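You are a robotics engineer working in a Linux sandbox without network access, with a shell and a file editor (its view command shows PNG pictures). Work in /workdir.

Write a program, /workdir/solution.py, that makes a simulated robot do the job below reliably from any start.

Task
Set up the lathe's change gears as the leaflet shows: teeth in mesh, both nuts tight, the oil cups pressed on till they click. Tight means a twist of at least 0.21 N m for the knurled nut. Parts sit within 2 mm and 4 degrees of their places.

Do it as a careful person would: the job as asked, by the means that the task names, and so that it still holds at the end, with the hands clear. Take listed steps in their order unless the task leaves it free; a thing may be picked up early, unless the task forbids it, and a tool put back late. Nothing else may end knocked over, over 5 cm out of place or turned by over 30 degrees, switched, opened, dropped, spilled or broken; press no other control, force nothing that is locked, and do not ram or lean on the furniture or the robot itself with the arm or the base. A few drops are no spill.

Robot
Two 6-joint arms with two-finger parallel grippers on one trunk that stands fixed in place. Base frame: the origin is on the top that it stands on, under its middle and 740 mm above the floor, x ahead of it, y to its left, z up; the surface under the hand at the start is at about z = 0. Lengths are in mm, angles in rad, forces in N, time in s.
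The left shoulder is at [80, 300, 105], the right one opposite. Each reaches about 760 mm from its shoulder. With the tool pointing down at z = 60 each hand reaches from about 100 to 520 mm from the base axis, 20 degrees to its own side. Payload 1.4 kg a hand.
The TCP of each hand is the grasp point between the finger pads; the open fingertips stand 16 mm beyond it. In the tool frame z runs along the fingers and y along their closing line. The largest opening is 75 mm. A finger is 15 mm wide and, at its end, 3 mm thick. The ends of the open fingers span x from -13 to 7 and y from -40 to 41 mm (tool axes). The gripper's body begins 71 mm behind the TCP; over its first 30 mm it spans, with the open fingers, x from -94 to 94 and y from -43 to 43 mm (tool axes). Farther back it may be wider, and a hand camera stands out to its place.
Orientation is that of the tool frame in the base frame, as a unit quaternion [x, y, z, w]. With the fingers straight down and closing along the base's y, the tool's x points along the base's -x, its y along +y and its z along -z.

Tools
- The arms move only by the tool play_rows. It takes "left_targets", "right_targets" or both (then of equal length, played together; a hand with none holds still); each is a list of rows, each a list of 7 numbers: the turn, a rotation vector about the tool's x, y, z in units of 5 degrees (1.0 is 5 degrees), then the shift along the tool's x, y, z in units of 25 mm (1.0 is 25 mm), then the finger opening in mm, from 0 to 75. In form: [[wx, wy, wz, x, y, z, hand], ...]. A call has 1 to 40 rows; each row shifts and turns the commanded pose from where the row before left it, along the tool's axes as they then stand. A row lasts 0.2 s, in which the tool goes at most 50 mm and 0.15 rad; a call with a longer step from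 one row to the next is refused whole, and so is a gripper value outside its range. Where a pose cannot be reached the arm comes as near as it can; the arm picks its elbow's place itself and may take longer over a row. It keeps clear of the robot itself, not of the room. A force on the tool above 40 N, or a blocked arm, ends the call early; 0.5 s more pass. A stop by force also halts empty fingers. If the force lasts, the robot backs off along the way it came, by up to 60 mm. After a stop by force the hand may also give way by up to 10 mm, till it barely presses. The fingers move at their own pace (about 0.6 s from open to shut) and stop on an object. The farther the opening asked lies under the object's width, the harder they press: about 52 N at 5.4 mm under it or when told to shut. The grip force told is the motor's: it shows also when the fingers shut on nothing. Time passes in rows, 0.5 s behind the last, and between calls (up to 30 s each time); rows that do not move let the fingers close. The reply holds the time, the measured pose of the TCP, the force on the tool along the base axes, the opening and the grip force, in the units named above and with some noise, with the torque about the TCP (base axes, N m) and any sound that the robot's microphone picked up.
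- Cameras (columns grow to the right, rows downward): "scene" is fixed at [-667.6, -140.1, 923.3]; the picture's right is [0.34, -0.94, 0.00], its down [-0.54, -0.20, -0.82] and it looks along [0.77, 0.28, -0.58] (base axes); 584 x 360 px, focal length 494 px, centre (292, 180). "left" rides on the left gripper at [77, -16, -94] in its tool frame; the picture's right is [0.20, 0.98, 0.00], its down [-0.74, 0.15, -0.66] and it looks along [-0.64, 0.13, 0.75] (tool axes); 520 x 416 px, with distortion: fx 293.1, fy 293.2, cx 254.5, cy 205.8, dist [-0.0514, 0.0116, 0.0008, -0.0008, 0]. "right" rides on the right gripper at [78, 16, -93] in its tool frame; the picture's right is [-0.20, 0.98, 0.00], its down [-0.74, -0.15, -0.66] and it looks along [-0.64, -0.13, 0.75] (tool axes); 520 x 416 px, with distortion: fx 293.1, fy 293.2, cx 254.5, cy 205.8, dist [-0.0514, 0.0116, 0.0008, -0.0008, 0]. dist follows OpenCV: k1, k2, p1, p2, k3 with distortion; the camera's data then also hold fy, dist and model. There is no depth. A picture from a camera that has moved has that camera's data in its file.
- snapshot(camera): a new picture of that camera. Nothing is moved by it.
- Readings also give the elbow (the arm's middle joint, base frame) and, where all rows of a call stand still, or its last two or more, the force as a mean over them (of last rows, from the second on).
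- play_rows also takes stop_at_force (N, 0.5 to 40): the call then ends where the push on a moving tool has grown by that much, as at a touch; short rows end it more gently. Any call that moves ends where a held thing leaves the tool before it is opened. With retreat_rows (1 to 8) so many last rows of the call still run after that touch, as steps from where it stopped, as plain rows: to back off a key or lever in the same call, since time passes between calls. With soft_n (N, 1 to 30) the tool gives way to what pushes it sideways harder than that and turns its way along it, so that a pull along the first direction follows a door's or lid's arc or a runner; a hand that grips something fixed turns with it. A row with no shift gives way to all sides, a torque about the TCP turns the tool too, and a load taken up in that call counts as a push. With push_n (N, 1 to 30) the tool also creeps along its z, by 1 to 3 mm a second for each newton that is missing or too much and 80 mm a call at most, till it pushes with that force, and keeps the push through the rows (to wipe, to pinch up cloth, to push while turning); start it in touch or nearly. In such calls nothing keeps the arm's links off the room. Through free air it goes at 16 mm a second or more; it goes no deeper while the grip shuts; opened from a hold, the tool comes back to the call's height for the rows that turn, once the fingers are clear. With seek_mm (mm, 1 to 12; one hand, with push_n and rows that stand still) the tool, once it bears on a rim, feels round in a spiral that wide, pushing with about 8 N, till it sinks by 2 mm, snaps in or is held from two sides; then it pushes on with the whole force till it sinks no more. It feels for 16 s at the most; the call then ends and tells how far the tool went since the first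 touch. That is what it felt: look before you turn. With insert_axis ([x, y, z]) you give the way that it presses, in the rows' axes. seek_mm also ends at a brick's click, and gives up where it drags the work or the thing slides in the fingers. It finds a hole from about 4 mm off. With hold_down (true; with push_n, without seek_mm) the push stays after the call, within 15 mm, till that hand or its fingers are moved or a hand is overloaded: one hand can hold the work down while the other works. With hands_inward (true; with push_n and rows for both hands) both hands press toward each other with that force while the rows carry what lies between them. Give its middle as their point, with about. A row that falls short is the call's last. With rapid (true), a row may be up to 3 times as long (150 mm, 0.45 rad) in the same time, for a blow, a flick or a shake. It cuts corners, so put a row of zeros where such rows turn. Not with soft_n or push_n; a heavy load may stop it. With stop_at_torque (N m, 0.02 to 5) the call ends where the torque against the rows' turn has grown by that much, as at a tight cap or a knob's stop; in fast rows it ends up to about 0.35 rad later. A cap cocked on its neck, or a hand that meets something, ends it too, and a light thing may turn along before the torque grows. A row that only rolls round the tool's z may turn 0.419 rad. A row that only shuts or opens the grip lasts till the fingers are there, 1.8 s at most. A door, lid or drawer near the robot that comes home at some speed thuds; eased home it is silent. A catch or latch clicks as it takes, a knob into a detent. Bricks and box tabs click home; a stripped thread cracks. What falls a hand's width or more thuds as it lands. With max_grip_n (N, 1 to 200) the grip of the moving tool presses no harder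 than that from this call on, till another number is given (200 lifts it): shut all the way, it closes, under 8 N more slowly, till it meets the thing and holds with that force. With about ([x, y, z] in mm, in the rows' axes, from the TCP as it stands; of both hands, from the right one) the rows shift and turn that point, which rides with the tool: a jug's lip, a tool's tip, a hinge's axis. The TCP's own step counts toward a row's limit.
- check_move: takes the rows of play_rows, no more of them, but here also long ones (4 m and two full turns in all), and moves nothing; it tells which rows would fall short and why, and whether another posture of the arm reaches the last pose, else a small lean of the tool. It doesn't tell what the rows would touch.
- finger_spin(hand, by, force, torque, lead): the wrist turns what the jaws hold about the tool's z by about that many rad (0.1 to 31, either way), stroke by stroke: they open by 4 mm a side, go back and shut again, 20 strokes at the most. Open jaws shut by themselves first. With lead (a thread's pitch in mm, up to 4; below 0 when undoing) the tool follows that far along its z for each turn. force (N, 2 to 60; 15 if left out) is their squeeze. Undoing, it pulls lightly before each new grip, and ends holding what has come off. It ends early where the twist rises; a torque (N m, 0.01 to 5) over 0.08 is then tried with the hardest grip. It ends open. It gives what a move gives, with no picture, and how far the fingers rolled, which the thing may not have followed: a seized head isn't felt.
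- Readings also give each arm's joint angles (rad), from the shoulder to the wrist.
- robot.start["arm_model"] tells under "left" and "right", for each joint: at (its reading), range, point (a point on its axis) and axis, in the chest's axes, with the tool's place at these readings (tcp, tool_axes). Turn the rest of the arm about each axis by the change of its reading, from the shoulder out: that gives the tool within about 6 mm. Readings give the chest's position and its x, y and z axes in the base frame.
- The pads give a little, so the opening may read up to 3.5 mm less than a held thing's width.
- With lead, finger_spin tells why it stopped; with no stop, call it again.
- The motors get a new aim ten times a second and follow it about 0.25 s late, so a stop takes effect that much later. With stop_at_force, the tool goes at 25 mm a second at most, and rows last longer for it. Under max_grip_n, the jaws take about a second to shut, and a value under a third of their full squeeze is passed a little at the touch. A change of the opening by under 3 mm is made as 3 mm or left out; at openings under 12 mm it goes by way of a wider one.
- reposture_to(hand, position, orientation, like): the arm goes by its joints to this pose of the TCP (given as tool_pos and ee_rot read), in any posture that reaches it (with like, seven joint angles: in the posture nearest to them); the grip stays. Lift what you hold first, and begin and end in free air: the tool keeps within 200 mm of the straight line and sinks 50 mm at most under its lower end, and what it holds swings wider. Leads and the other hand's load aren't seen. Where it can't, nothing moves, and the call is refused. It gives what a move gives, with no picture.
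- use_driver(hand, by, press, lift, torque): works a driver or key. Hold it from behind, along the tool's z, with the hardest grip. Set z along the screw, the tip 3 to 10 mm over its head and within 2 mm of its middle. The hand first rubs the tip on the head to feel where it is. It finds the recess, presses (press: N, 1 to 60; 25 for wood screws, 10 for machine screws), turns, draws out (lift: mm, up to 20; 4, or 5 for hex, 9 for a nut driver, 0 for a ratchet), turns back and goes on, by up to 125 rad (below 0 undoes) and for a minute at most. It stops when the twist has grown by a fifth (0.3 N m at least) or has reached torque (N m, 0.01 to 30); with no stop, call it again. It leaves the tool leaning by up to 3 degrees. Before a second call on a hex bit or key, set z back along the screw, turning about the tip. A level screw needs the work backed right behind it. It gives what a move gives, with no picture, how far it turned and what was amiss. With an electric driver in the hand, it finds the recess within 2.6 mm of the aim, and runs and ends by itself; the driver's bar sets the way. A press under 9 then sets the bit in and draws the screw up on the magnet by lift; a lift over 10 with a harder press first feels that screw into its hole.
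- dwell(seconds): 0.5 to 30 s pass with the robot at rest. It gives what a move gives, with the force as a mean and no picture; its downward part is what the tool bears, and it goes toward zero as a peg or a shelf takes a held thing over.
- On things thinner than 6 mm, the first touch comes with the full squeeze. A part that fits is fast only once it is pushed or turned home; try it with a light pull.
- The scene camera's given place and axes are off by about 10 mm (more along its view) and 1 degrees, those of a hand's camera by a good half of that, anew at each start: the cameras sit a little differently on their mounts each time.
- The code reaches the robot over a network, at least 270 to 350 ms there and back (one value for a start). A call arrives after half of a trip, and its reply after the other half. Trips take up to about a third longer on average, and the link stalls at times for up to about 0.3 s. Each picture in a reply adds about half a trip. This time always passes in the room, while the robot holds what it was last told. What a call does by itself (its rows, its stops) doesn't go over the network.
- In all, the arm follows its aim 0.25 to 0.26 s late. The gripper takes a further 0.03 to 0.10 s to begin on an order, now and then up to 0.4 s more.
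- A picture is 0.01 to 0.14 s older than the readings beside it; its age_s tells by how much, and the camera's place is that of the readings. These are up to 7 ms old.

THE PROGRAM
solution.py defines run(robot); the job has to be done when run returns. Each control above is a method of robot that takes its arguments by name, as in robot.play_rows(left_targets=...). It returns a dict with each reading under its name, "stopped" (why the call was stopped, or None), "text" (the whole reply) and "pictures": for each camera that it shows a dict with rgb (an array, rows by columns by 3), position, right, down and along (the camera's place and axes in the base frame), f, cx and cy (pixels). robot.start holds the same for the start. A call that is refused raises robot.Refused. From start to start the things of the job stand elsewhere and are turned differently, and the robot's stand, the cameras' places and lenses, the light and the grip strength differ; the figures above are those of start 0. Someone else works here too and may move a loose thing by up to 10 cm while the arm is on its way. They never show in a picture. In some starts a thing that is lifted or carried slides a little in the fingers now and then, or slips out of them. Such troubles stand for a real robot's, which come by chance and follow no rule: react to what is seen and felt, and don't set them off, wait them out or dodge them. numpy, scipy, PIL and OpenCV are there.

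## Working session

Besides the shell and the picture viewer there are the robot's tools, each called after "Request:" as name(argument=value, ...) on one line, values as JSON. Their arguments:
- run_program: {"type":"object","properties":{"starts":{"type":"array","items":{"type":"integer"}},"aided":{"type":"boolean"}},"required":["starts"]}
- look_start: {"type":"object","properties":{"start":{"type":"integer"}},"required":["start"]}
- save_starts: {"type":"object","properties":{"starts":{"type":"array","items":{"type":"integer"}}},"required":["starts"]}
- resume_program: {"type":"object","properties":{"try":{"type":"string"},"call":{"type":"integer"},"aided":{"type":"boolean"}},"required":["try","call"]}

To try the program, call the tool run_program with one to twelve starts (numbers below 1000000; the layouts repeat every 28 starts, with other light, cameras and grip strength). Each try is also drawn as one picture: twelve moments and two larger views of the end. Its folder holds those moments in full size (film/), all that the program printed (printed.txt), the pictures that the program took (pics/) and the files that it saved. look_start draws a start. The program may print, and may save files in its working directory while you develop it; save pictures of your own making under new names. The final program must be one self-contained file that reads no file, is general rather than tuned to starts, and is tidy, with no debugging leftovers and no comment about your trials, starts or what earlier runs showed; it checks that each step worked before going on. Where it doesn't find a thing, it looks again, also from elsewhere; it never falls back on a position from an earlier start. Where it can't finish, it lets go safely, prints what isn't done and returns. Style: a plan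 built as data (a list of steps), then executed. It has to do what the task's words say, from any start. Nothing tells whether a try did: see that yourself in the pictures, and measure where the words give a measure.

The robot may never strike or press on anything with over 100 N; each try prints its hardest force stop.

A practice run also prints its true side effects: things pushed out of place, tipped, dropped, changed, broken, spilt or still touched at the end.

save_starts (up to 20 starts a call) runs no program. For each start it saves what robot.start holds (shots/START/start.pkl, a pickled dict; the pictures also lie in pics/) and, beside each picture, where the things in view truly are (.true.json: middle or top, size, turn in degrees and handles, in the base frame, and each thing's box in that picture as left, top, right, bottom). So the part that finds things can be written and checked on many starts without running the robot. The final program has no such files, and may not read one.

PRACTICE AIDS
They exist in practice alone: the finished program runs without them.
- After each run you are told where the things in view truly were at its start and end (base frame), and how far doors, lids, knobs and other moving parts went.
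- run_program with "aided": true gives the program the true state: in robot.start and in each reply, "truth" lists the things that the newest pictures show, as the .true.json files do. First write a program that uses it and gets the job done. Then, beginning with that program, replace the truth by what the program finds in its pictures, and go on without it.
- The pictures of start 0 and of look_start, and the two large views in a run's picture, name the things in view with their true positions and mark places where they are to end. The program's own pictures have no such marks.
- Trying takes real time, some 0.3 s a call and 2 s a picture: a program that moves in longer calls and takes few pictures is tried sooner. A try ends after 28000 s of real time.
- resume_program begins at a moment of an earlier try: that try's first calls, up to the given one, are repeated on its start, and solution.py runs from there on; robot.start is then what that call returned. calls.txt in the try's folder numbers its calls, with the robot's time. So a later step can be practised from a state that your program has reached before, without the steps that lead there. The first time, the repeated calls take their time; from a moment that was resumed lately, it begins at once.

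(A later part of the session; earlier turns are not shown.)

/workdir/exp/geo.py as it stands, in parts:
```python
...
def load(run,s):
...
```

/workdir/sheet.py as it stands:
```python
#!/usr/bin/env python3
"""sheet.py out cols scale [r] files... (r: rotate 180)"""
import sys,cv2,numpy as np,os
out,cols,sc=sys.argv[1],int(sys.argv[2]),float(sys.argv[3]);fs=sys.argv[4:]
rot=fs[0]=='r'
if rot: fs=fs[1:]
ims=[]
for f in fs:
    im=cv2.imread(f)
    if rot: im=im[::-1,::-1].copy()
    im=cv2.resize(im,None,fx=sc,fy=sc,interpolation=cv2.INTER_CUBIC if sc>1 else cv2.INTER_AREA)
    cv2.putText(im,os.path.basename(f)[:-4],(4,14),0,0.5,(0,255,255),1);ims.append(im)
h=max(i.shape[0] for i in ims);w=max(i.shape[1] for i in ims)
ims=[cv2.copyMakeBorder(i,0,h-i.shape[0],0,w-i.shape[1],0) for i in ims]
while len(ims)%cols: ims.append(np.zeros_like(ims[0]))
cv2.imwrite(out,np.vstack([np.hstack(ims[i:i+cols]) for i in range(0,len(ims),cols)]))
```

```bash
cd /workdir && python - <<'E'
import pickle,numpy as np
np.set_printoptions(suppress=True,linewidth=200,precision=1,floatmode='fixed')
L=pickle.load(open('runs/008_start3/log.pkl','rb'))
for t,dq,dp,sl in L: print(f'{t:9s}',' '.join(f'{x:6.1f}' for x in dq),' | ',' '.join(f'{x:5.1f}' for x in dp),' | ',' '.join(f'{x:6.1f}' for x in sl))
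E
```

```text
go           5.3   23.1  -16.8   18.7   -8.9    3.5  |    0.5  -3.4  -3.3  |    -5.3  -23.1   16.8  -18.7    8.9   -3.5
same0_0      1.6   14.0   -8.0    8.6    0.9    6.6  |    0.4  -0.7  -2.5  |     3.4  -29.0   21.0  -21.6   14.1    7.4
same0_1      0.4  -10.9    9.0   -5.7   -1.9   -4.2  |   -1.1  -0.4   1.2  |     3.0  -18.1   12.0  -16.0   16.0   11.5
same0_2     -1.5    6.4   -7.0    3.0    2.6   -2.7  |    0.9   1.1  -0.2  |     4.5  -24.5   19.0  -19.0   13.4   14.3
same0_3     -0.2    5.6   -4.8    1.8    1.9    4.7  |    0.8   0.2  -0.5  |     4.7  -30.1   23.8  -20.8   11.6    9.6
down10       0.1    1.2   -2.0    3.4    4.2    6.6  |   -0.4   0.3   0.1  |     4.4  -25.7   21.0  -22.4    9.2    7.6
down40       0.6    8.4   -5.1    5.2    4.6    7.2  |    0.1   0.2  -1.4  |     3.9  -32.9   24.1  -24.2    8.8    7.1
same1_0      0.6    7.9   -5.3   -4.3    3.3    1.3  |    2.6   0.5  -0.9  |     4.4  -22.9   18.3   -8.7   11.7   12.7
same1_1     -0.1    1.3   -2.8    6.2   -0.0    5.0  |   -0.8  -0.3   0.2  |     4.5  -24.2   21.1  -14.8   11.7    7.6
same1_2     -0.0    1.7    3.0    1.8    0.6   -5.0  |   -0.9   0.2  -1.4  |     4.5  -25.8   18.1  -16.6   11.1   12.6
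same1_3     -0.7   -3.1    1.6    2.2   -1.5   -3.4  |   -1.0   0.0   0.5  |     5.2  -22.8   16.5  -18.8   12.6   16.0
down10      -0.9   -6.9    6.0    1.2    1.3    2.2  |   -1.9   0.2   0.5  |     5.4  -18.9   12.1  -17.8    9.8   10.5
down40       0.7   -1.9    1.4    1.1    1.7    3.6  |   -0.6  -0.2   0.2  |     3.8  -23.9   16.7  -17.8    9.3    9.1
same0_0     -2.0   15.6   -9.7    6.8   -2.8   -0.4  |    1.2   0.3  -2.5  |     7.0  -30.6   22.7  -19.8   17.8   14.4
same0_1     -1.6   -7.5   -1.0    2.9   -1.8   -2.1  |   -1.1   0.2   2.6  |     8.6  -23.1   23.7  -22.7   19.5   16.6
same0_2     -1.6   -3.2    6.0   -4.5    0.7   -0.5  |   -0.4   0.6  -0.5  |    10.2  -19.9   17.7  -18.2   18.8   17.0
same0_3      2.4    5.8    1.5    1.2    2.6    5.2  |   -0.2  -0.7  -2.3  |     7.7  -25.7   16.1  -19.4   16.3   11.8
down10       2.3    3.7    0.5    0.4    4.9    8.8  |    0.0  -0.4  -1.3  |     7.8  -23.5   17.2  -18.6   13.9    8.2
down40       1.7    3.4    0.7    0.4    4.7    8.2  |   -0.2  -0.2  -1.3  |     8.5  -23.3   17.0  -18.6   14.1    8.9
same1_0     -2.8   14.5  -15.1    0.8    0.4   -1.6  |    3.6   1.4  -0.6  |     7.8  -29.5   28.1  -13.8   14.6   15.6
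same1_1     -1.7   -3.7    3.5    2.9   -3.2   -0.1  |   -1.6  -0.1   0.1  |     9.5  -25.8   24.5  -16.7   17.7   15.8
same1_2      2.2    0.4    2.1    2.0    4.0    2.7  |   -0.8  -0.3  -0.8  |     7.4  -26.3   22.5  -18.7   13.7   13.0
same1_3      2.1    1.9    0.3    2.4   -0.9   -2.7  |   -0.4  -0.8  -0.8  |     5.3  -28.2   22.2  -21.1   14.6   15.8
down10       2.7    5.8   -8.9    9.6    1.9    1.5  |   -0.1  -0.7   0.3  |     4.7  -32.1   31.4  -28.4   11.8   11.5
down40       2.2    1.3   -0.5    9.6    2.0    1.1  |   -2.1  -0.7  -0.6  |     5.1  -27.6   22.9  -28.3   11.8   12.0
inv0        -2.4   -4.6   18.1  -29.4    2.5    2.6  |    3.1   1.4  -2.7  |    -1.9   17.3  -29.2   40.5   11.0    9.7
inv1         1.9   -2.9  -11.4   12.8   -1.9    5.5  |   -1.0  -1.3   3.7  |     2.3   15.6    0.3   -1.7  -10.8    6.8
inv2        -2.9   -3.5   -9.7   13.9   -4.5   -7.2  |   -1.8   0.4   3.4  |    -1.3   16.3   20.8  -25.0   -8.3   -4.7
inv3         0.9   -1.5   -4.2    8.3   -1.0   -1.9  |   -1.3  -0.5   1.4  |     3.4   14.3   15.3  -19.4   13.8   13.8
inv4        -2.5   -2.8    0.1   -0.9    0.9    2.6  |   -0.1   0.9   0.9  |    -1.7   15.6   11.0  -10.2   10.8    7.4
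inv0         2.4   -2.9   13.4   -4.0    2.4    5.2  |   -1.8  -0.8  -2.7  |     1.9   15.6  -24.5   15.0    9.5    5.4
inv1        -2.9    1.8   -1.7   -1.6   -3.6   -1.1  |    0.8   0.5  -0.1  |    -1.4   10.9   -9.4   12.7   -9.1  -10.8
inv2         1.5   -0.4    0.6    0.3    1.1   -1.5  |   -0.2  -0.3  -0.1  |     2.7  -12.4   10.4   10.8   11.7  -10.4
inv3        -1.5   -0.6    0.1    0.9    4.1   -5.1  |   -0.4   1.4   0.1  |    -2.7  -12.2   10.9   10.2    8.6   -6.8
inv4         3.1   -0.9    0.9    0.7    0.5    6.2  |   -0.3  -1.3   0.0  |     1.1  -11.8   10.2   10.3  -13.2    5.7
inv0        -3.8   12.4  -11.3    1.5   -4.1   -4.1  |    2.6   1.0  -0.9  |    -0.4  -25.2   22.3    8.9   -8.6   -7.8
inv1         2.4   -1.5    3.0   -1.2    4.2    5.0  |   -0.3  -0.4  -0.3  |     1.9  -11.3    8.1   -9.8    8.5    6.9
inv2        -2.6   -3.0    3.4   -2.0   -1.6   -1.2  |   -0.4   0.6   0.1  |    -1.6   -9.7  -14.5   -9.1  -11.2  -10.7
inv3         1.9    0.3   -4.3    0.5   -5.8   -6.1  |    0.9  -1.3   1.1  |     2.4   12.4   -6.7   10.5   -7.0   -5.8
inv4        -0.0    0.3   -4.5    2.5    3.8    4.7  |    0.3   0.4   1.1  |    -4.2   12.5   15.6    8.5    9.0    7.2
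inv0        -0.1   -9.0    8.5   -5.1   -1.6   -2.6  |   -1.0  -0.2   0.7  |    -4.2   21.8  -19.6   16.1  -11.1   -9.3
inv1         0.0   -7.8    6.5   -2.2   -1.8   -4.5  |   -1.2  -0.2   0.8  |    -4.3   20.6  -17.5   13.3  -10.9   -7.4
inv2         0.4    7.5   -7.0    4.1   -0.1    3.6  |    0.9  -0.2  -0.6  |    -4.6    5.2   -4.1    7.0  -12.6    8.3
inv3        -1.9    6.6   -5.8    4.1   -4.2    5.9  |    0.6  -0.2  -0.6  |    -1.9  -19.3   16.9  -15.2   -8.6    6.0
inv4         1.4    5.6   -4.8    1.8    1.2   -1.7  |    0.9  -0.1  -0.5  |     2.8  -18.3   15.8  -12.8   11.6  -10.2
inv0        -1.0    8.7  -10.1    8.0    1.4    2.0  |    0.6   0.5  -0.2  |     5.2  -21.5   21.2  -19.0   11.4    9.9
inv1        -0.4    2.4   -1.6    1.5    4.1    6.3  |    0.1   0.5  -0.4  |     4.6  -15.2   12.6  -12.5    8.7    5.6
inv2         1.2   -2.4    8.6   -9.9   -1.1   -1.5  |    0.6  -0.5  -1.4  |     2.7  -10.4    2.4    0.3  -11.7  -10.4
inv3        -1.1   -4.7    7.6   -6.6   -1.8   -3.7  |   -0.2   0.2  -0.5  |    -3.1   17.4  -18.7   17.7  -11.0   -8.2
inv4         0.9   -3.9    6.0   -5.7   -1.5   -3.7  |   -0.0  -0.4  -0.3  |     3.4   16.7  -17.0   16.8  -11.3   -8.2
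go          -0.8    0.2   -2.5  -19.4  -18.7  -20.9  |    5.3   0.7   0.8  |     0.8   -0.2    2.5   19.4   18.7   20.9
same0_0     -3.5    0.1    3.4   -5.5   -5.3   -0.0  |    0.5   0.5  -0.8  |     8.5  -15.1    9.6   -7.5   20.3   14.0
same0_1     -1.2    0.2   -2.1    5.7   -0.7   -0.7  |   -0.9  -0.2   0.5  |     9.6  -15.3   11.7  -13.2   21.1   14.7
same0_2      1.2   -5.0   -1.2    0.1    0.9    1.3  |    0.2  -0.2   1.8  |     8.4  -10.3   12.9  -13.3   20.2   13.4
same0_3      4.1    7.5   -5.6    2.0    2.1    2.5  |    1.5  -0.3  -0.7  |     4.3  -17.8   18.6  -15.3   18.1   10.9
down10       4.7    3.7   -1.3    1.6    4.3    4.7  |    0.6  -0.7  -0.7  |     3.7  -14.0   14.3  -14.9   15.9    8.7
down40       3.7    2.4   -5.8    7.4    2.1    4.0  |    0.3  -0.9   0.8  |     4.7  -12.7   18.8  -20.7   18.0    9.4
same1_0     -0.5    1.2   -2.3   -1.1   -1.1   -0.2  |    0.7   0.4   0.2  |     5.5  -16.2   15.3  -11.9   16.1   14.2
same1_1     -0.4   -1.1   -1.6    2.8   -4.9    0.4  |    0.0  -0.8   0.7  |     5.9  -15.0   16.8  -14.8   20.9   13.7
same1_2     -0.4   -1.2    4.4    0.8    1.7    4.4  |   -1.1  -0.3  -0.8  |     6.3  -13.8   12.5  -15.5   19.2    9.4
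same1_3     -0.5    2.1    1.8   -4.4   -1.5   -6.4  |    0.5   0.5  -1.1  |     6.8  -15.9   10.7  -11.1   20.7   15.7
down10      -0.4    1.9   -2.3   -3.9    0.8   -0.3  |    1.2   1.0   0.0  |     6.7  -15.7   14.8  -11.6   18.4    9.7
down40       1.2   -0.3   -3.1    3.0    1.2   -0.4  |    0.1  -0.1   0.8  |     5.1  -13.5   15.5  -18.5   18.0    9.8
same0_0      0.1   -0.5    2.1   -3.5   -2.7    3.3  |    0.7  -0.3  -0.4  |     4.9  -14.5   10.9   -9.5   17.7   10.7
same0_1      1.3   -3.3    3.4   -2.2   -1.2   -2.8  |   -0.1  -0.6   0.1  |     3.6  -11.2    7.6   -7.3   18.8   13.5
same0_2     -3.4    5.0   -6.3    3.3   -3.2   -0.9  |    0.4   0.9   0.1  |     7.0  -16.1   13.9  -10.6   22.0   14.4
same0_3     -2.6   -2.1    2.6   -0.8    1.1    2.1  |   -0.8   0.6  -0.1  |     9.6  -14.0   11.2   -9.7   20.9   12.3
down10      -0.2   -2.6    2.4    0.1    1.8    7.2  |   -0.5  -0.2   0.1  |     7.1  -13.5   11.4  -10.7   20.2    7.2
down40      -1.2   -2.9    4.7    2.1    1.9    6.3  |   -1.6  -0.4  -0.4  |     8.1  -13.2    9.2  -12.6   20.1    8.1
same1_0     -4.4   -3.6    5.1   -7.8   -5.9   -2.9  |    0.3   0.7  -0.2  |     9.4  -11.4    7.9   -5.2   20.9   16.9
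same1_1      2.2    6.2   -7.3    3.2   -0.3    2.6  |    1.4  -0.2   0.1  |     7.2  -17.6   15.2   -8.4   21.2   14.3
same1_2      2.8   -2.3    6.2   -1.9    2.1    5.7  |   -0.4  -1.1  -0.9  |     4.4  -15.3    9.0   -6.5   19.1    8.6
same1_3      2.1   -2.0    2.4   -4.8    0.7   -4.1  |    0.6  -0.1  -0.0  |     2.3  -13.3    6.6   -1.7   18.4   12.7
down10       1.2    0.7    0.5    0.7    1.5    1.5  |   -0.1  -0.3  -0.3  |     3.2  -16.0    8.5   -7.2   17.6    7.1
down40       1.2    0.9  -11.5    6.6    1.4    4.0  |    1.4   0.4   2.7  |     3.2  -16.2   20.6  -13.0   17.7    4.6
inv0        -0.9   -7.8   21.2  -22.2    6.2   -3.3  |   -0.4   1.5  -3.1  |    -3.3   20.5  -32.2   33.3    8.0   -8.6
inv1         2.5    2.9   -9.8   14.5    1.3   -6.0  |   -1.1  -0.9   1.6  |     1.8    9.9   -1.3   -3.4  -14.1   -5.9
inv2        -1.4    3.0  -10.3   15.2   -2.5   -0.5  |   -1.2  -0.6   1.7  |    -2.9  -15.8   21.4  -26.2   -8.9   12.4
inv3         3.3    2.1   -8.3    4.3    1.6    3.4  |    1.2  -0.3   1.5  |     0.9  -14.8   19.4  -15.3   11.1    8.0
inv4        -0.5    2.8    3.1    0.0    4.0    6.0  |   -0.7   0.3  -1.6  |    -3.8  -15.5    8.0  -11.1    8.8    5.3
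inv0        -0.0   -2.2   11.5   -7.3   -5.1   -3.6  |   -0.4  -1.0  -2.2  |    -4.2  -10.6  -22.5   18.4   -7.7   -8.3
inv1        -2.8   -1.8    8.6   -1.3   -1.6   -9.3  |   -2.0  -0.0  -1.6  |    -1.5   14.6  -19.6   12.3   14.3   -2.6
inv2         1.8    0.3    0.2    1.2    1.5    0.3  |   -0.1  -0.4  -0.1  |     2.4   12.4  -11.2    8.6    9.7   11.6
inv3        -1.1   -1.0   -5.4    2.0    3.2    4.2  |    0.3   1.0   1.7  |    -3.2   13.7   -5.5    7.8    7.9    7.7
inv4         2.1    0.5   -6.7    2.2   -2.8    0.7  |    1.4  -0.5   1.6  |     2.2   11.2   17.7  -13.2   -9.9  -12.6
inv0         2.2   -1.8   -4.6    2.1   -1.3   -3.8  |    0.7  -0.5   1.7  |    -6.5   14.5   15.6  -13.1  -10.3   -8.1
inv1         2.0   -2.0    1.7   -1.9   -1.2   -4.0  |    0.3  -0.6   0.2  |    -6.2   14.8    9.3   -9.1  -10.4   -7.9
inv2        -3.0   -1.4    0.6   -1.7   -2.0   -7.0  |   -0.3   0.8   0.3  |    -1.3   14.2  -11.7   12.7   -9.7   -4.9
inv3         0.1   -2.5    2.2   -2.0   -1.1   -1.4  |   -0.0  -0.2   0.2  |     4.2   13.8  -12.6   13.0  -10.5   13.3
inv4        -0.6   -2.2    1.9   -1.9   -3.2   -1.8  |    0.1  -0.3   0.2  |     4.8   14.9  -13.0   12.9   -8.4   12.3
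inv0        -1.1   -4.4    9.0   -0.6    2.1    8.2  |   -1.8  -0.6  -1.0  |    -3.2   17.2  -20.0   11.6   10.7    5.7
inv1         1.5    6.8   -7.8    5.2   -2.2    2.2  |    1.1  -0.4   0.0  |     2.8    6.0   -3.3    5.3  -10.5  -14.1
inv2        -0.9    5.8   -8.0    5.6    1.2   -2.3  |    0.2   0.8   0.3  |    -3.4  -18.6   19.0  -16.7   11.6   -7.4
inv3         0.8    3.0    3.6   -5.1    3.2   -1.7  |    0.3   0.6  -1.8  |     3.4  -15.8    7.4   -6.0    9.6   -8.0
inv4        -0.9   -1.2    2.6   -3.9    0.7   -2.5  |    0.0   0.6  -0.3  |    -3.4  -11.6  -13.6   14.9  -13.4   -7.2
inv0        -1.0    2.5   -5.5    2.9   -0.6    3.9  |    0.6   0.4   0.7  |    -3.3  -15.3   16.5  -14.0  -10.6   -9.2
inv1         0.9    2.0    0.6    1.4   -2.3    1.6  |    0.1  -0.8  -0.7  |     3.3  -14.8   10.4  -12.5   -8.9   -6.9
inv2        -3.4   -1.8    3.0   -3.7    2.7    1.1  |   -0.5   1.4  -0.2  |    -0.8  -11.0    8.1   -5.9   10.0   -6.4
inv3         1.4    1.4   -1.0   -0.4   -0.6    1.8  |    0.7  -0.3  -0.1  |     2.8   11.4  -10.1   11.5  -12.2   -7.1
inv4        -3.8    1.4   -0.2   -1.4   -1.1    1.1  |   -0.0   1.1  -0.3  |    -0.4   11.3  -10.8   12.1  -11.6   -6.4
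go          -3.9   11.9  -17.1   13.1   13.4   26.0  |    0.4   2.3   1.8  |     3.9  -11.9   17.1  -13.1  -13.4  -26.0
same0_0     -5.5   -0.3   -5.0    0.2    2.4   -0.8  |    1.0   1.9   1.2  |    10.5   15.3   18.0  -13.2   12.6   14.8
same0_1      2.1   -0.1    6.1   -5.9    0.0    4.9  |   -0.2  -0.7  -1.5  |     8.3   15.4   12.0   -7.3   12.6    9.9
same0_2      5.0    3.6   -3.1    2.6    3.2    3.9  |    0.3  -0.8   0.0  |     3.3   11.8   15.1   -9.8    9.4    6.0
same0_3     -1.8   -0.4    0.7   -0.4   -0.0   -9.2  |   -0.0   0.8  -0.1  |     5.1   12.2   14.3   -9.5    9.4   15.2
down10      -2.9   -0.7   -4.8    2.9    1.2   -5.9  |    0.6   1.2   1.3  |     6.2   12.4   19.9  -12.7    8.2   11.9
down40      -3.6   -0.4   -1.8    4.8   -1.2   -6.7  |   -0.6   0.9   0.6  |     6.9   12.2   16.8  -14.6   10.6   12.6
```

```bash
cd /workdir
cat exp/geo.py exp/fing.py exp/kin1.py
```

```text
from vis0 import *
import fing
from scipy.optimize import least_squares,minimize
V,MM=pickle.load(open('/workdir/exp/fing.pkl','rb'))
def fmask(pic,side,m,gap):
    C,R=fing.mnt(side,m);M=np.zeros((416,520),np.uint8)
    W=np.vstack([V[[0,1,2]],[[10,24,-75],[-46,0,-75]],V[[5,4,3]]])
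    for s in(1,-1): cv2.fillPoly(M,[proj(pic,C,R,(W+[0,gap/2,0])*[1,s,1]).round().astype(np.int32)],1)
    M[350:]=1
    return cv2.dilate(M,np.ones((9,9),np.uint8))>0
def model(l,C,things,g=None):
    g=g or G;PP=[];TT=[];ID=[]
    for k,t in enumerate(things):
        o,R=frame(t);P,T=contour(t['name'],g,R.T@(C-o));PP.append(P@R.T+o);TT.append(T@R.T);ID+=[k]*len(P)
    return np.vstack(PP),np.vstack(TT),np.array(ID)
def visible(l,C,Rc,P,things):
    u=proj(l['pic'],C,Rc,P);ok=(u[:,0]>4)&(u[:,0]<515)&(u[:,1]>4)&(u[:,1]<411)&((P-C)@Rc[:,2]>30)
    ok[ok]=~l['mask'][u[ok,1].round().astype(int),u[ok,0].round().astype(int)]
    for t in things:
        o,R=frame(t);ok[ok]=~hidden((P[ok]-o)@R,R.T@(C-o),t['name'],G)
    return ok
def search(f,u,n,k):
    t=np.arange(-k-1,k+1.01,.5);S=(u[:,None]+t[None,:,None]*n[:,None]).astype(np.float32)
    v=cv2.remap(f,S[...,0],S[...,1],cv2.INTER_LINEAR,borderMode=cv2.BORDER_REPLICATE);d=np.linalg.norm(v[:,2:]-v[:,:-2],axis=2);t=t[1:-1]
    pk=(d[:,1:-1]>=d[:,2:])&(d[:,1:-1]>d[:,:-2]);sc=np.sqrt(d[:,1:-1])*pk*np.exp(-.5*(t[1:-1]/k)**2*2);i=sc.argmax(1)+1;j=np.arange(len(u))
    a,b,c=d[j,i-1],d[j,i],d[j,i+1];off=t[i]+.5*np.clip(.5*(a-c)/np.minimum(a-2*b+c,-1e-6),-1,1)
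    return off,(b>7)&pk.any(1)
def camof(l,x): return l['tp']+l['Rt']@(x[3:]+rv(x[:3])@l['mC']),l['Rt']@rv(x[:3])@l['mR']
def meas(l,k):
    C,Rc=camof(l,l['x']);P,T,ID=model(l,C,l['things']);ok=visible(l,C,Rc,P,l['things']);P,T=P[ok],T[ok]
    if len(P)<5: l['e']=None;return
    u=proj(l['pic'],C,Rc,P);t=proj(l['pic'],C,Rc,P+T)-u;t/=np.linalg.norm(t,axis=1)[:,None];n=np.c_[t[:,1],-t[:,0]]
    off,g=search(l['f'] if k<8 else l['fb'],u,n,k);l['e']=(np.where(ok)[0][g],P[g],(u+n*off[:,None])[g],n[g],ID[ok][g],C)
def load(run,s):
    L=pickle.load(open(f'/workdir/runs/{run}_start{s}/log.pkl','rb'));th={}
    for l in L:
        for t in l['truth']:
            if 'tin' not in t['name']: th[(t['name'],tuple(t['centre']))]=t
    th=[dict(t) for t in th.values()]
    for l in L:
        sd=l['side'];m=MM[(s,sd)];l['things']=th;C,Rc=campose(l['pic']);C0,R0=fing.mount(sd)
        l['Rt']=Rc@R0.T;l['tp']=np.array(l['rep'][sd+'_tool_pos']);l['mC'],l['mR']=fing.mnt(sd,m);l['x']=np.zeros(6)
        l['mask']=fmask(l['pic'],sd,m,l['rep'][sd+'_finger_gap']);f=l['pic']['rgb'].astype(np.float32)
        l['f']=cv2.GaussianBlur(f,(0,0),.6);l['fb']=cv2.GaussianBlur(f,(0,0),1.2)*1.5
    return L
def res(l,x):
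    i,P,u,n,ID,_=l['e'];return ((proj(l['pic'],*camof(l,x),P)-u)*n).sum(1)
SC=np.array([.01]*3+[3]*3)
if __name__=='__main__':
  A={}
  for s in(0,3,13):
    L=load('006',s);x=np.zeros(6)
    for k in(36,30,24,18,14,10,8,6):
        for l in L: l['x']=x;meas(l,k)
        x=least_squares(lambda x:np.concatenate([res(l,x) for l in L if l['e']]),x,loss='cauchy',f_scale=k/3,x_scale=SC).x
    print(s,np.degrees(x[:3]),x[3:])
    for l in L:
        l['x']=x
        for k in(14,10,7,5,3,2,2):
            meas(l,k)
            if l['e']: l['x']=least_squares(lambda y:np.r_[res(l,y),(y-x)/SC*.3],l['x'],loss='cauchy',f_scale=k/4,x_scale=SC).x
        if l['e']: r=res(l,l['x']);print(l['tag'],len(r),'%.2f'%np.median(np.abs(r)),np.degrees(l['x'][:3]),l['Rt']@l['x'][3:]) if s==0 else 0
    A[s]=L
  pickle.dump(A,open('/tmp/A.pkl','wb'))
from vis0 import *
from scipy.optimize import least_squares
def mount(side):
    s=1 if side=='left' else -1
    a=np.array([-0.643,0.133*s,0.754]);a/=np.linalg.norm(a);r=np.array([0.2026*s,0.9793,0]);r-=a*(a@r);r/=np.linalg.norm(r)
    return np.array([77.5,-16.*s,-93.5]),np.array([r,np.cross(a,r),a]).T
def mnt(side,m):
    C,R=mount(side);return C+m[3:],rv(m[:3])@R
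# polylines for the + finger, shut; the - finger mirrors y
L=pickle.load(open('/workdir/runs/006_start0/log.pkl','rb'));pic=L[0]['pic']
obs=[(0,75,1,(352,185)),(1,75,1,(381,233)),(2,75,1,(465,330)),(0,75,-1,(163,152)),(1,75,-1,(126,195)),(0,0,1,(265,169)),(1,0,1,(279,216)),(2,0,1,(345,325)),(0,0,-1,(255,168)),(1,0,-1,(242,213)),(2,0,-1,(162,318)),
(3,75,1,(344,186)),(4,75,1,(336,202)),(3,75,-1,(170,154)),(4,75,-1,(170,173)),(5,75,1,(323,360)),(5,75,-1,(132,340))]
def f(x):
    V=x[6:].reshape(6,3);C,R=mnt('left',x[:6]);o=[x[:3]/.006,x[3:6]/3.5,V[3:5,1]*3,[V[5,1]*.5,(V[0,2]-16)*3,(V[3,2]-16)*3]]
    for i,g,s,u in obs: o.append(proj(pic,C,R,((V[i]+[0,g/2,0])*[1,s,1])[None])[0]-u)
    return np.concatenate(o)
r=least_squares(f,np.r_[np.zeros(6),0,2,16,5,5,0,15,25,-40,-5,0,16,-10,0,5,-15,0,-40]);V=r.x[6:].reshape(6,3)
def outline(V,gap):
    P=[];T=[];S=[]
    for s in(1,-1):
        for a,b,n,o in((0,1,10,1),(1,2,12,1),(3,4,4,-1),(4,5,16,-1),(3,0,2,1)):
            if gap<50 and o<0: continue
            t=np.linspace(.15,.85,n)[:,None] if n>2 else np.array([[.4],[.6]])
            A,B=(V[a]+[0,gap/2,0])*[1,s,1],(V[b]+[0,gap/2,0])*[1,s,1]
            P.append(A+(B-A)*t);T.append(np.tile((B-A)/np.linalg.norm(B-A)*o*s,(n,1)))
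    return np.vstack(P),np.vstack(T)
def search(g,u,n,k):
    t=np.arange(-k,k+.01,.5);S=u[:,None]+t[None,:,None]*n[:,None]
    v=map_coordinates(g,[S[...,1],S[...,0]],order=1,mode='nearest');d=v[:,3:]-v[:,:-3];t=t[:-3]+.75
    d=d*np.exp(-.5*(t/k)**2);i=np.clip(d.argmax(1),1,d.shape[1]-2);j=np.arange(len(u))
    a,b,c=d[j,i-1],d[j,i],d[j,i+1];off=t[i]+.5*np.clip(.5*(a-c)/np.minimum(a-2*b+c,-1e-6),-1,1)
    return off,(b>12)&(u[:,0]>3)&(u[:,0]<516)&(u[:,1]<412)
if __name__=='__main__':
    print(r.x[:6],V,r.fun.std())
    D=[]
    for s in list(range(32))+[56,57]:
        st=pickle.load(open(f'/workdir/shots/{s}/start.pkl','rb'))
        for c in('left','right'): D.append(dict(side=c,ims=[(74.9,st['pictures'][c]['rgb'].mean(2))],m=np.zeros(6),s=s))
    for s,c in((0,'left'),(3,'left'),(13,'right')):
        L=pickle.load(open(f'/workdir/runs/006_start{s}/log.pkl','rb'))
        d=[d for d in D if d['s']==s and d['side']==c][0]
        d['ims']=[(g,np.percentile([l['pic']['rgb'].mean(2) for l in L if abs(l['rep'][c+'_finger_gap']-g)<3],70,axis=0)) for g in(74.9,0)]
    def meas(d,k):
        d['e']=[];C,R=mnt(d['side'],d['m'])
        for g,im in d['ims']:
            P,T=outline(V,g);u=proj(pic,C,R,P);t=proj(pic,C,R,P+T)-u;t/=np.linalg.norm(t,axis=1)[:,None];n=np.c_[t[:,1],-t[:,0]]
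            off,ok=search(im,u,n,k);d['e'].append((g,u+n*off[:,None],n,ok))
    def res(d,m,V):
        C,R=mnt(d['side'],m);return np.concatenate([m[:3]/.006*.3,m[3:]/3.5*.3]+[((proj(pic,C,R,outline(V,g)[0])-u)*n).sum(1)*ok for g,u,n,ok in d['e']])
    for d in D:
        for k in(40,20,8,4):
            meas(d,k);d['m']=least_squares(lambda m:res(d,m,V),d['m'],loss='cauchy',f_scale=k/4,x_scale=[.01]*3+[3]*3).x
    for it in range(4):
        for d in D: meas(d,3)
        good=[d for d in D if np.median(np.abs(res(d,d['m'],V)))<1 and d['e'][0][3].mean()>.6]
        n=len(good);H=np.zeros((18+6*n,)*2);gr=np.zeros(18+6*n)
        for i,d in enumerate(good):
            x=np.r_[V.ravel(),d['m']];F=lambda x:res(d,x[18:],x[:18].reshape(6,3));r0=F(x);w=1/(1+(r0/.4)**2);w[:6]=1
            J=np.array([(F(x+1e-4*e)-r0)/1e-4 for e in np.eye(24)]).T;ix=np.r_[0:18,18+6*i:24+6*i]
            H[np.ix_(ix,ix)]+=J.T@(w[:,None]*J);gr[ix]+=J.T@(w*r0)
        H[range(18),range(18)]+=.3
        for j in(10,13): H[j,j]+=100;gr[j]+=100*V.ravel()[j]
        dx=-np.linalg.solve(H,gr);V=V+dx[:18].reshape(6,3)
        for i,d in enumerate(good): d['m']=d['m']+dx[18+6*i:24+6*i]
    M=np.array([d['m'] for d in good]);print(n,V,np.degrees(M[:,:3]).std(0),M[:,3:].mean(0),M[:,3:].std(0),np.abs(M[:,3:]).max(0))
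    print(np.median([np.abs(res(d,d['m'],V)[6:]) for d in good if len(d['ims'])==1],0))
    for d in D:
        if len(d['ims'])>1: print(d['s'],np.degrees(d['m'][:3]),d['m'][3:],np.abs(res(d,d['m'],V)).mean())
    pickle.dump((V,{(d['s'],d['side']):d['m'] for d in D}),open('/workdir/exp/fing.pkl','wb'))
from geo import *
A=pickle.load(open('/tmp/A2.pkl','rb'))
for s,L in A.items():
    st=pickle.load(open(f'/workdir/shots/{s}/start.pkl','rb'));sd=L[0]['side'];K=Kin(st,sd);D=[]
    qp=K.q0
    for l in L:
        q=K.ik(l['tp'],l['Rt'],np.array(l['rep'][sd+'_joint angles'])[K.idx])[0];dirn=np.sign(l['qc']-q)
        if not l['e'] or len(l['e'][0])<250: continue
        r=res(l,l['x']);J=np.array([(res(l,l['x']+1e-5*e)-r)/1e-5 for e in np.eye(6)]).T
        cov=np.linalg.inv(J.T@J/0.8**2)
        p,R,P,Ax=K.fk(q);com=[(P[1]+P[2])/2,(P[2]+P[3])/2,P[4],(P[5]+p)/2];ms=[1,1,.5,.8]
        tau=np.array([sum(m*Ax[j]@np.cross(c-P[j],[0,0,-9.81e-3]) for m,c,k in zip(ms,com,(1,2,3,5)) if k>=j) for j in range(6)])
        Jq=np.vstack([R.T@Ax.T,R.T@np.cross(Ax,p-P).T])
        D.append(dict(q=q,x=l['x'],cov=cov,Jq=Jq,tau=tau,dirn=dirn,R=R,p=p,tag=l['tag']))
    def sk(v): return np.cross(np.eye(3),v)
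    def design(d,use):
        c=[];sg=[]
        if 'off' in use: c.append(d['Jq']);sg+=[.03]*6
        if 'tool' in use: c.append(np.eye(6));sg+=[.04]*3+[4]*3
        if 'base' in use: Rt=d['R'].T;c.append(np.block([[Rt,np.zeros((3,3))],[-Rt@sk(d['p']-K.pt[0]),Rt]]));sg+=[.01]*3+[4]*3
        if 'sag' in use: c.append((d['Jq']*d['tau'])[:,1:5]);sg+=[.003,.005,.02,.02]
        if 'dir' in use: c.append(d['Jq']*d['dirn']);sg+=[.005]*6
        if 'gain' in use: c.append(d['Jq']*(d['q']-K.q0));sg+=[.01]*6
        return np.hstack(c),np.array(sg)
    for use in (('tool',),('off',),('off','tool'),('off','tool','base'),('off','tool','sag'),('off','tool','dir'),('off','tool','gain'),('off','tool','base','sag','dir','gain')):
        sg=design(D[0],use)[1];N0=np.diag([.002]*3+[.4]*3)**2;Hs=[];bs=[]
        for d in D:
            M=design(d,use)[0];W=np.linalg.inv(d['cov']+N0);Hs.append(M.T@W@M);bs.append(M.T@W@d['x'])
        H=sum(Hs)+np.diag(sg**-2.);b=sum(bs);th=np.linalg.solve(H,b)
        E=np.array([d['x']-design(d,use)[0]@np.linalg.solve(H-h,b-bb) for d,h,bb in zip(D,Hs,bs)])
        print(s,use,'loo rot',np.degrees(E[:,:3]).std(0),'pos',E[:,3:].std(0), (th/np.where(sg<1,.001,1)).round(0) if len(use) in(2,6) else '')
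    print('meas sd',np.degrees(np.median([np.sqrt(np.diag(d['cov']))[:3] for d in D],0)),np.median([np.sqrt(np.diag(d['cov']))[3:] for d in D],0))
```

```bash
cd /workdir && python - <<'E'
import pickle,numpy as np
A=pickle.load(open('allt.pkl','rb'))
print(type(A), list(A.keys())[:3] if isinstance(A,dict) else len(A))
a=A[0]
for t in a: print(t)
names={}
for k in (A if isinstance(A,dict) else range(len(A))):
    for t in A[k]: names[t['name']]=names.get(t['name'],0)+1
print(names)
l=pickle.load(open('runs/006_start0/log.pkl','rb'))
print([x['tag'] for x in l]); print({k:(v if k!='rgb' else v.shape) for k,v in l[0]['pic'].items()}); print(l[0]['rep'])
s=pickle.load(open('shots/0/start.pkl','rb')); print(s.keys()); print({k:(v if k!='rgb' else v.shape) for k,v in s['pictures']['scene'].items()})
E
```

```text
<class 'dict'> [0, 1, 2]
('gear plate', (372.0, 169.0, 53.0))
('flanged bushing', (396.0, 496.0, 26.0))
('flanged bushing', (504.0, 295.0, 26.0))
('small steel gear', (564.0, 524.0, 12.0))
('large iron gear', (183.0, 79.0, 14.0))
('small brass gear', (540.0, 370.0, 12.0))
('large fiber gear', (603.0, 272.0, 12.0))
('spacer', (267.0, 21.0, 12.0))
('spacer', (371.0, -162.0, 12.0))
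('tie bar', (479.0, 115.0, 19.0))
('thick washer', (386.0, 35.0, 17.0))
('thick washer', (344.0, -11.0, 17.0))
('knurled nut', (252.0, 247.0, 7.0))
('knurled nut', (352.0, -98.0, 7.0))
('oil cup', (124.0, 187.0, 9.0))
('oil cup', (339.0, 336.0, 9.0))
('flanged bushing', (290.0, 361.0, 26.0))
('oil cup', (587.0, 444.0, 9.0))
('gear grease tin', (269.0, -410.0, 43.0))Traceback (most recent call last):
  File "<stdin>", line 8, in <module>
TypeError: tuple indices must be integers or slices, not str
```

```bash
cd /workdir && python - <<'E'
import pickle,numpy as np
np.set_printoptions(suppress=True,precision=2,linewidth=200)
A=pickle.load(open('allt.pkl','rb'))
print(list(A[0].values())[0])
names={}
for k in A:
    for t in A[k]: names[t[0]]=names.get(t[0],0)+1
print(names)
l=pickle.load(open('runs/006_start0/log.pkl','rb'))
print([x['tag'] for x in l]); print({k:(v if k!='rgb' else v.shape) for k,v in l[0]['pic'].items()}); print(l[0]['rep'])
s=pickle.load(open('shots/0/start.pkl','rb')); print(s.keys()); print({k:(v if k!='rgb' else v.shape) for k,v in s['pictures']['scene'].items()})
print(pickle.load(open('exp/fing.pkl','rb'))[0])
print({k:round(v,2) for k,v in pickle.load(open('exp/G.pkl','rb')).items()})
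E
python sheet.py view/a.png 3 0.8 $(for i in 0 1 9 16 20 22; do ls shots/$i/pics/*scene.png; done)
```

```text
{'name': 'gear plate', 'centre': [372.0, 169.0, 53.0], 'size': [225.0, 114.0, 106.0], 'yaw': -139.0, 'tilt': 0, 'foot_top_z': [0.0, 106.0]}
{'gear plate': 28, 'flanged bushing': 83, 'small steel gear': 28, 'large iron gear': 28, 'small brass gear': 28, 'large fiber gear': 28, 'spacer': 56, 'tie bar': 28, 'thick washer': 52, 'knurled nut': 53, 'oil cup': 40, 'gear grease tin': 1}
['near', 'near', 'near', 'near', 'near', 'far', 'far', 'far', 'far', 'far', 'plate', 'plate', 'plate', 'plate', 'plate', 'plate', 'plate', 'plate', 'plate', 'plate', 'plate', 'plate', 'plate', 'plate', 'misc', 'misc', 'misc', 'misc', 'misc', 'misc']
{'position': array([173. , 346.5, 253.3]), 'right': array([-0.67,  0.74, -0.01]), 'down': array([0.52, 0.48, 0.7 ]), 'along': array([ 0.53,  0.46, -0.71]), 'f': 293.1, 'cx': 254.5, 'cy': 205.8, 'fy': 293.2, 'dist': array([-0.05,  0.01,  0.  , -0.  ,  0.  ]), 'model': 'radial', 'age_s': 0.054, 'rgb': (416, 520, 3)}
{'stopped': None, 'time': 4.0, 'left_tool_pos': [237.6, 402.5, 164.9], 'left_ee_rot': [-0.261, 0.965, 0.008, 0.03], 'left_wrist_force': [3.0, 1.0, 2.3], 'left_torque': [0.01, -0.04, 0.07], 'left_finger_gap': 74.9, 'left_grasp_force': 0.1, 'left_joint angles': [-0.525, -0.133, 0.0, 1.782, 1.431, 1.571, 0.003], 'left_elbow': [46.9, 292.1, 367.1], 'right_tool_pos': [305.6, -294.9, 124.8], 'right_ee_rot': [0.002, 1.0, 0.006, -0.009], 'right_wrist_force': [-0.3, 0.3, -0.3], 'right_torque': [0.05, -0.02, -0.01], 'right_finger_gap': 74.9, 'right_grasp_force': 0.0, 'right_joint angles': [0.01, 0.082, 0.0, 1.745, 1.332, 1.559, 0.014], 'right_elbow': [101.9, -300.0, 367.9], "left joints allow a turn about the tool's z of": [2.094, -2.269],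 'chest position': [-0.1, 0.0, 104.8], 'chest axes': [[1.0, 0.0, 0.0], [0.0, 1.0, 0.0], [0.0, 0.0, 1.0]]}
dict_keys(['stopped', 'text', 'time', 'left_tool_pos', 'left_ee_rot', 'left_wrist_force', 'left_torque', 'left_finger_gap', 'left_grasp_force', 'left_joint angles', 'left_elbow', 'right_tool_pos', 'right_ee_rot', 'right_wrist_force', 'right_torque', 'right_finger_gap', 'right_grasp_force', 'right_joint angles', 'right_elbow', 'chest position', 'chest axes', 'pictures', 'arm_model'])
{'position': array([-667.6, -140.1,  923.3]), 'right': array([ 0.34, -0.94,  0.  ]), 'down': array([-0.54, -0.2 , -0.82]), 'along': array([ 0.77,  0.28, -0.58]), 'f': 494.5, 'cx': 292.0, 'cy': 180.0, 'age_s': 0.025, 'rgb': (360, 584, 3)}
[[  8.2    2.32  15.84]
 [  9.07   6.68 -12.9 ]
 [  9.95  20.68 -48.76]
 [  6.47   0.02  16.2 ]
 [ -5.91  -0.31  14.12]
 [-46.28   1.4  -35.64]]
{'pl_h': np.float64(16.57), 'pl_r': np.float64(21.05), 'pl_l': np.float64(112.14), 'pl_w': np.float64(56.01), 'sx': np.float64(-70.47), 'sd': np.float64(62.95), 'disc_r': np.float64(15.5), 'disc_h': np.float64(1.98), 'sh_r': np.float64(5.95), 'sh_z': np.float64(70.37), 'th_r': np.float64(4.87), 'th_z': np.float64(90.24), 'tip_r': np.float64(3.45), 'top': np.float64(105.37), 'bsh_z': np.float64(80.2), 'btop': np.float64(91.09), 'bu_fr': np.float64(13.61), 'bu_fh': np.float64(3.36), 'bu_r': np.float64(8.86), 'bu_h': np.float64(50.27), 'bu_b': np.float64(6.18), 'sp_r': np.float64(13.75), 'sp_h': np.float64(23.22), 'sp_b': np.float64(9.03), 'nu_r': np.float64(15.8), 'nu_h': np.float64(13.71), 'nu_b': np.float64(5.16), 'cu_r': np.float64(6.83), 'cu_h': np.float64(17.28), 'wa_r': np.float64(12.78), 'wa_b': np.float64(5.26), 'st_w': np.float64(12.55), 'st_hr': np.float64(15.05), 'st_h': np.float64(23.57), 'st_b': np.float64(8.96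), 'br_w': np.float64(12.43), 'br_hr': np.float64(15.04), 'br_h': np.float64(23.42), 'br_b': np.float64(9.01), 'ir_w': np.float64(13.22), 'ir_hr': np.float64(14.92), 'ir_h': np.float64(23.79), 'ir_b': np.float64(8.75), 'fi_w': np.float64(12.9), 'fi_hr': np.float64(14.96), 'fi_h': np.float64(23.69), 'fi_b': np.float64(8.93), 'bar_b': np.float64(5.12), 'bar_d': np.float64(63.03), 'bar_l': 80.0, 'bar_w': np.float64(11.95), 'pl_z0': np.float64(4.39)}
```

View /workdir/view/a.png

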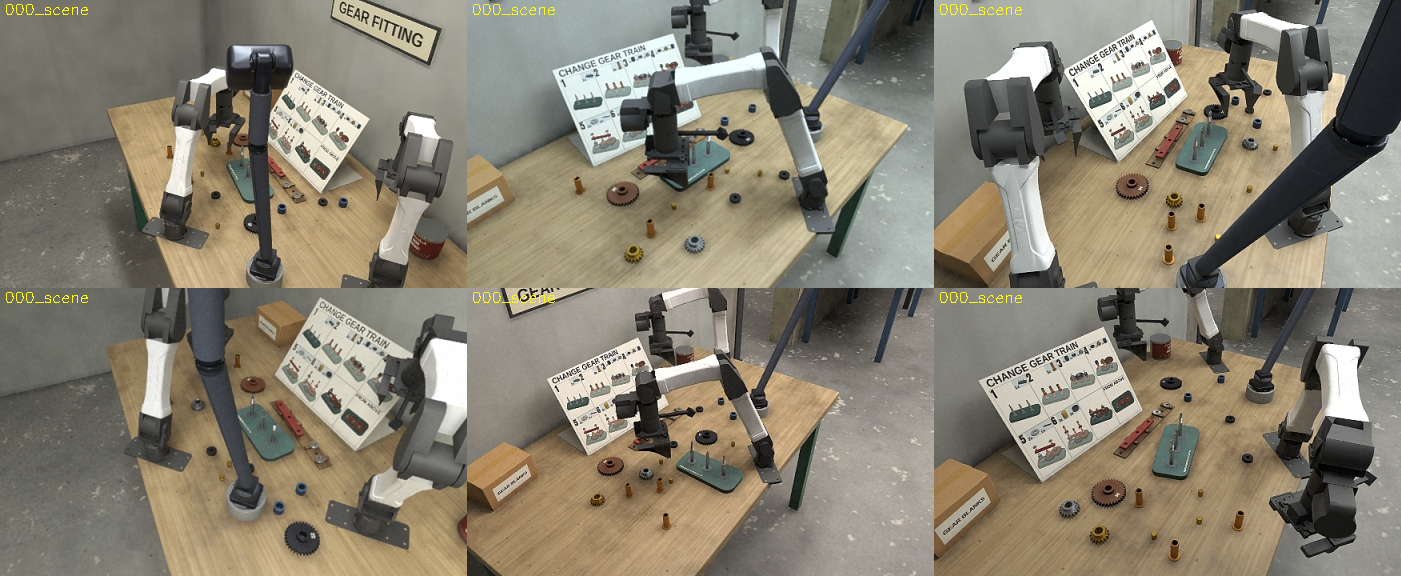

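```bash
cd /workdir && python - <<'E'
import pickle,numpy as np,cv2
L=pickle.load(open('runs/006_start3/log.pkl','rb'))
idx=[1,3,6,8,10,14,18,22,26]
for i in idx: print(i,L[i]['tag'],L[i]['rep']['left_tool_pos'],np.round(L[i]['pic']['along'],2),L[i]['rep']['left_finger_gap'])
ims=[L[i]['pic']['rgb'][::-1,::-1,::-1] for i in idx]
cv2.imwrite('view/a.png',np.vstack([np.hstack(ims[k:k+3]) for k in(0,3,6)]))
E
```

```text
1 near [263.7, 317.2, 165.1] [ 0.67  0.19 -0.72] 0.0
3 near [201.8, 158.7, 164.4] [ 0.57 -0.4  -0.72] 0.0
6 far [384.3, 71.6, 200.3] [ 0.79 -0.39 -0.46] 0.0
8 far [444.0, 407.8, 199.6] [ 0.81  0.37 -0.46] 0.0
10 plate [345.5, 188.3, 147.0] [ 0.7  -0.15 -0.69] 74.2
14 plate [383.8, 173.0, 145.1] [ 0.5  -0.58 -0.64] 74.2
18 plate [424.8, 224.8, 146.7] [ 0.8  -0.03 -0.6 ] 74.2
22 plate [404.9, 162.2, 175.5] [ 0.95 -0.24 -0.18] 74.2
26 misc [363.1, 442.0, 94.6] [ 0.52  0.39 -0.76] 74.2
```

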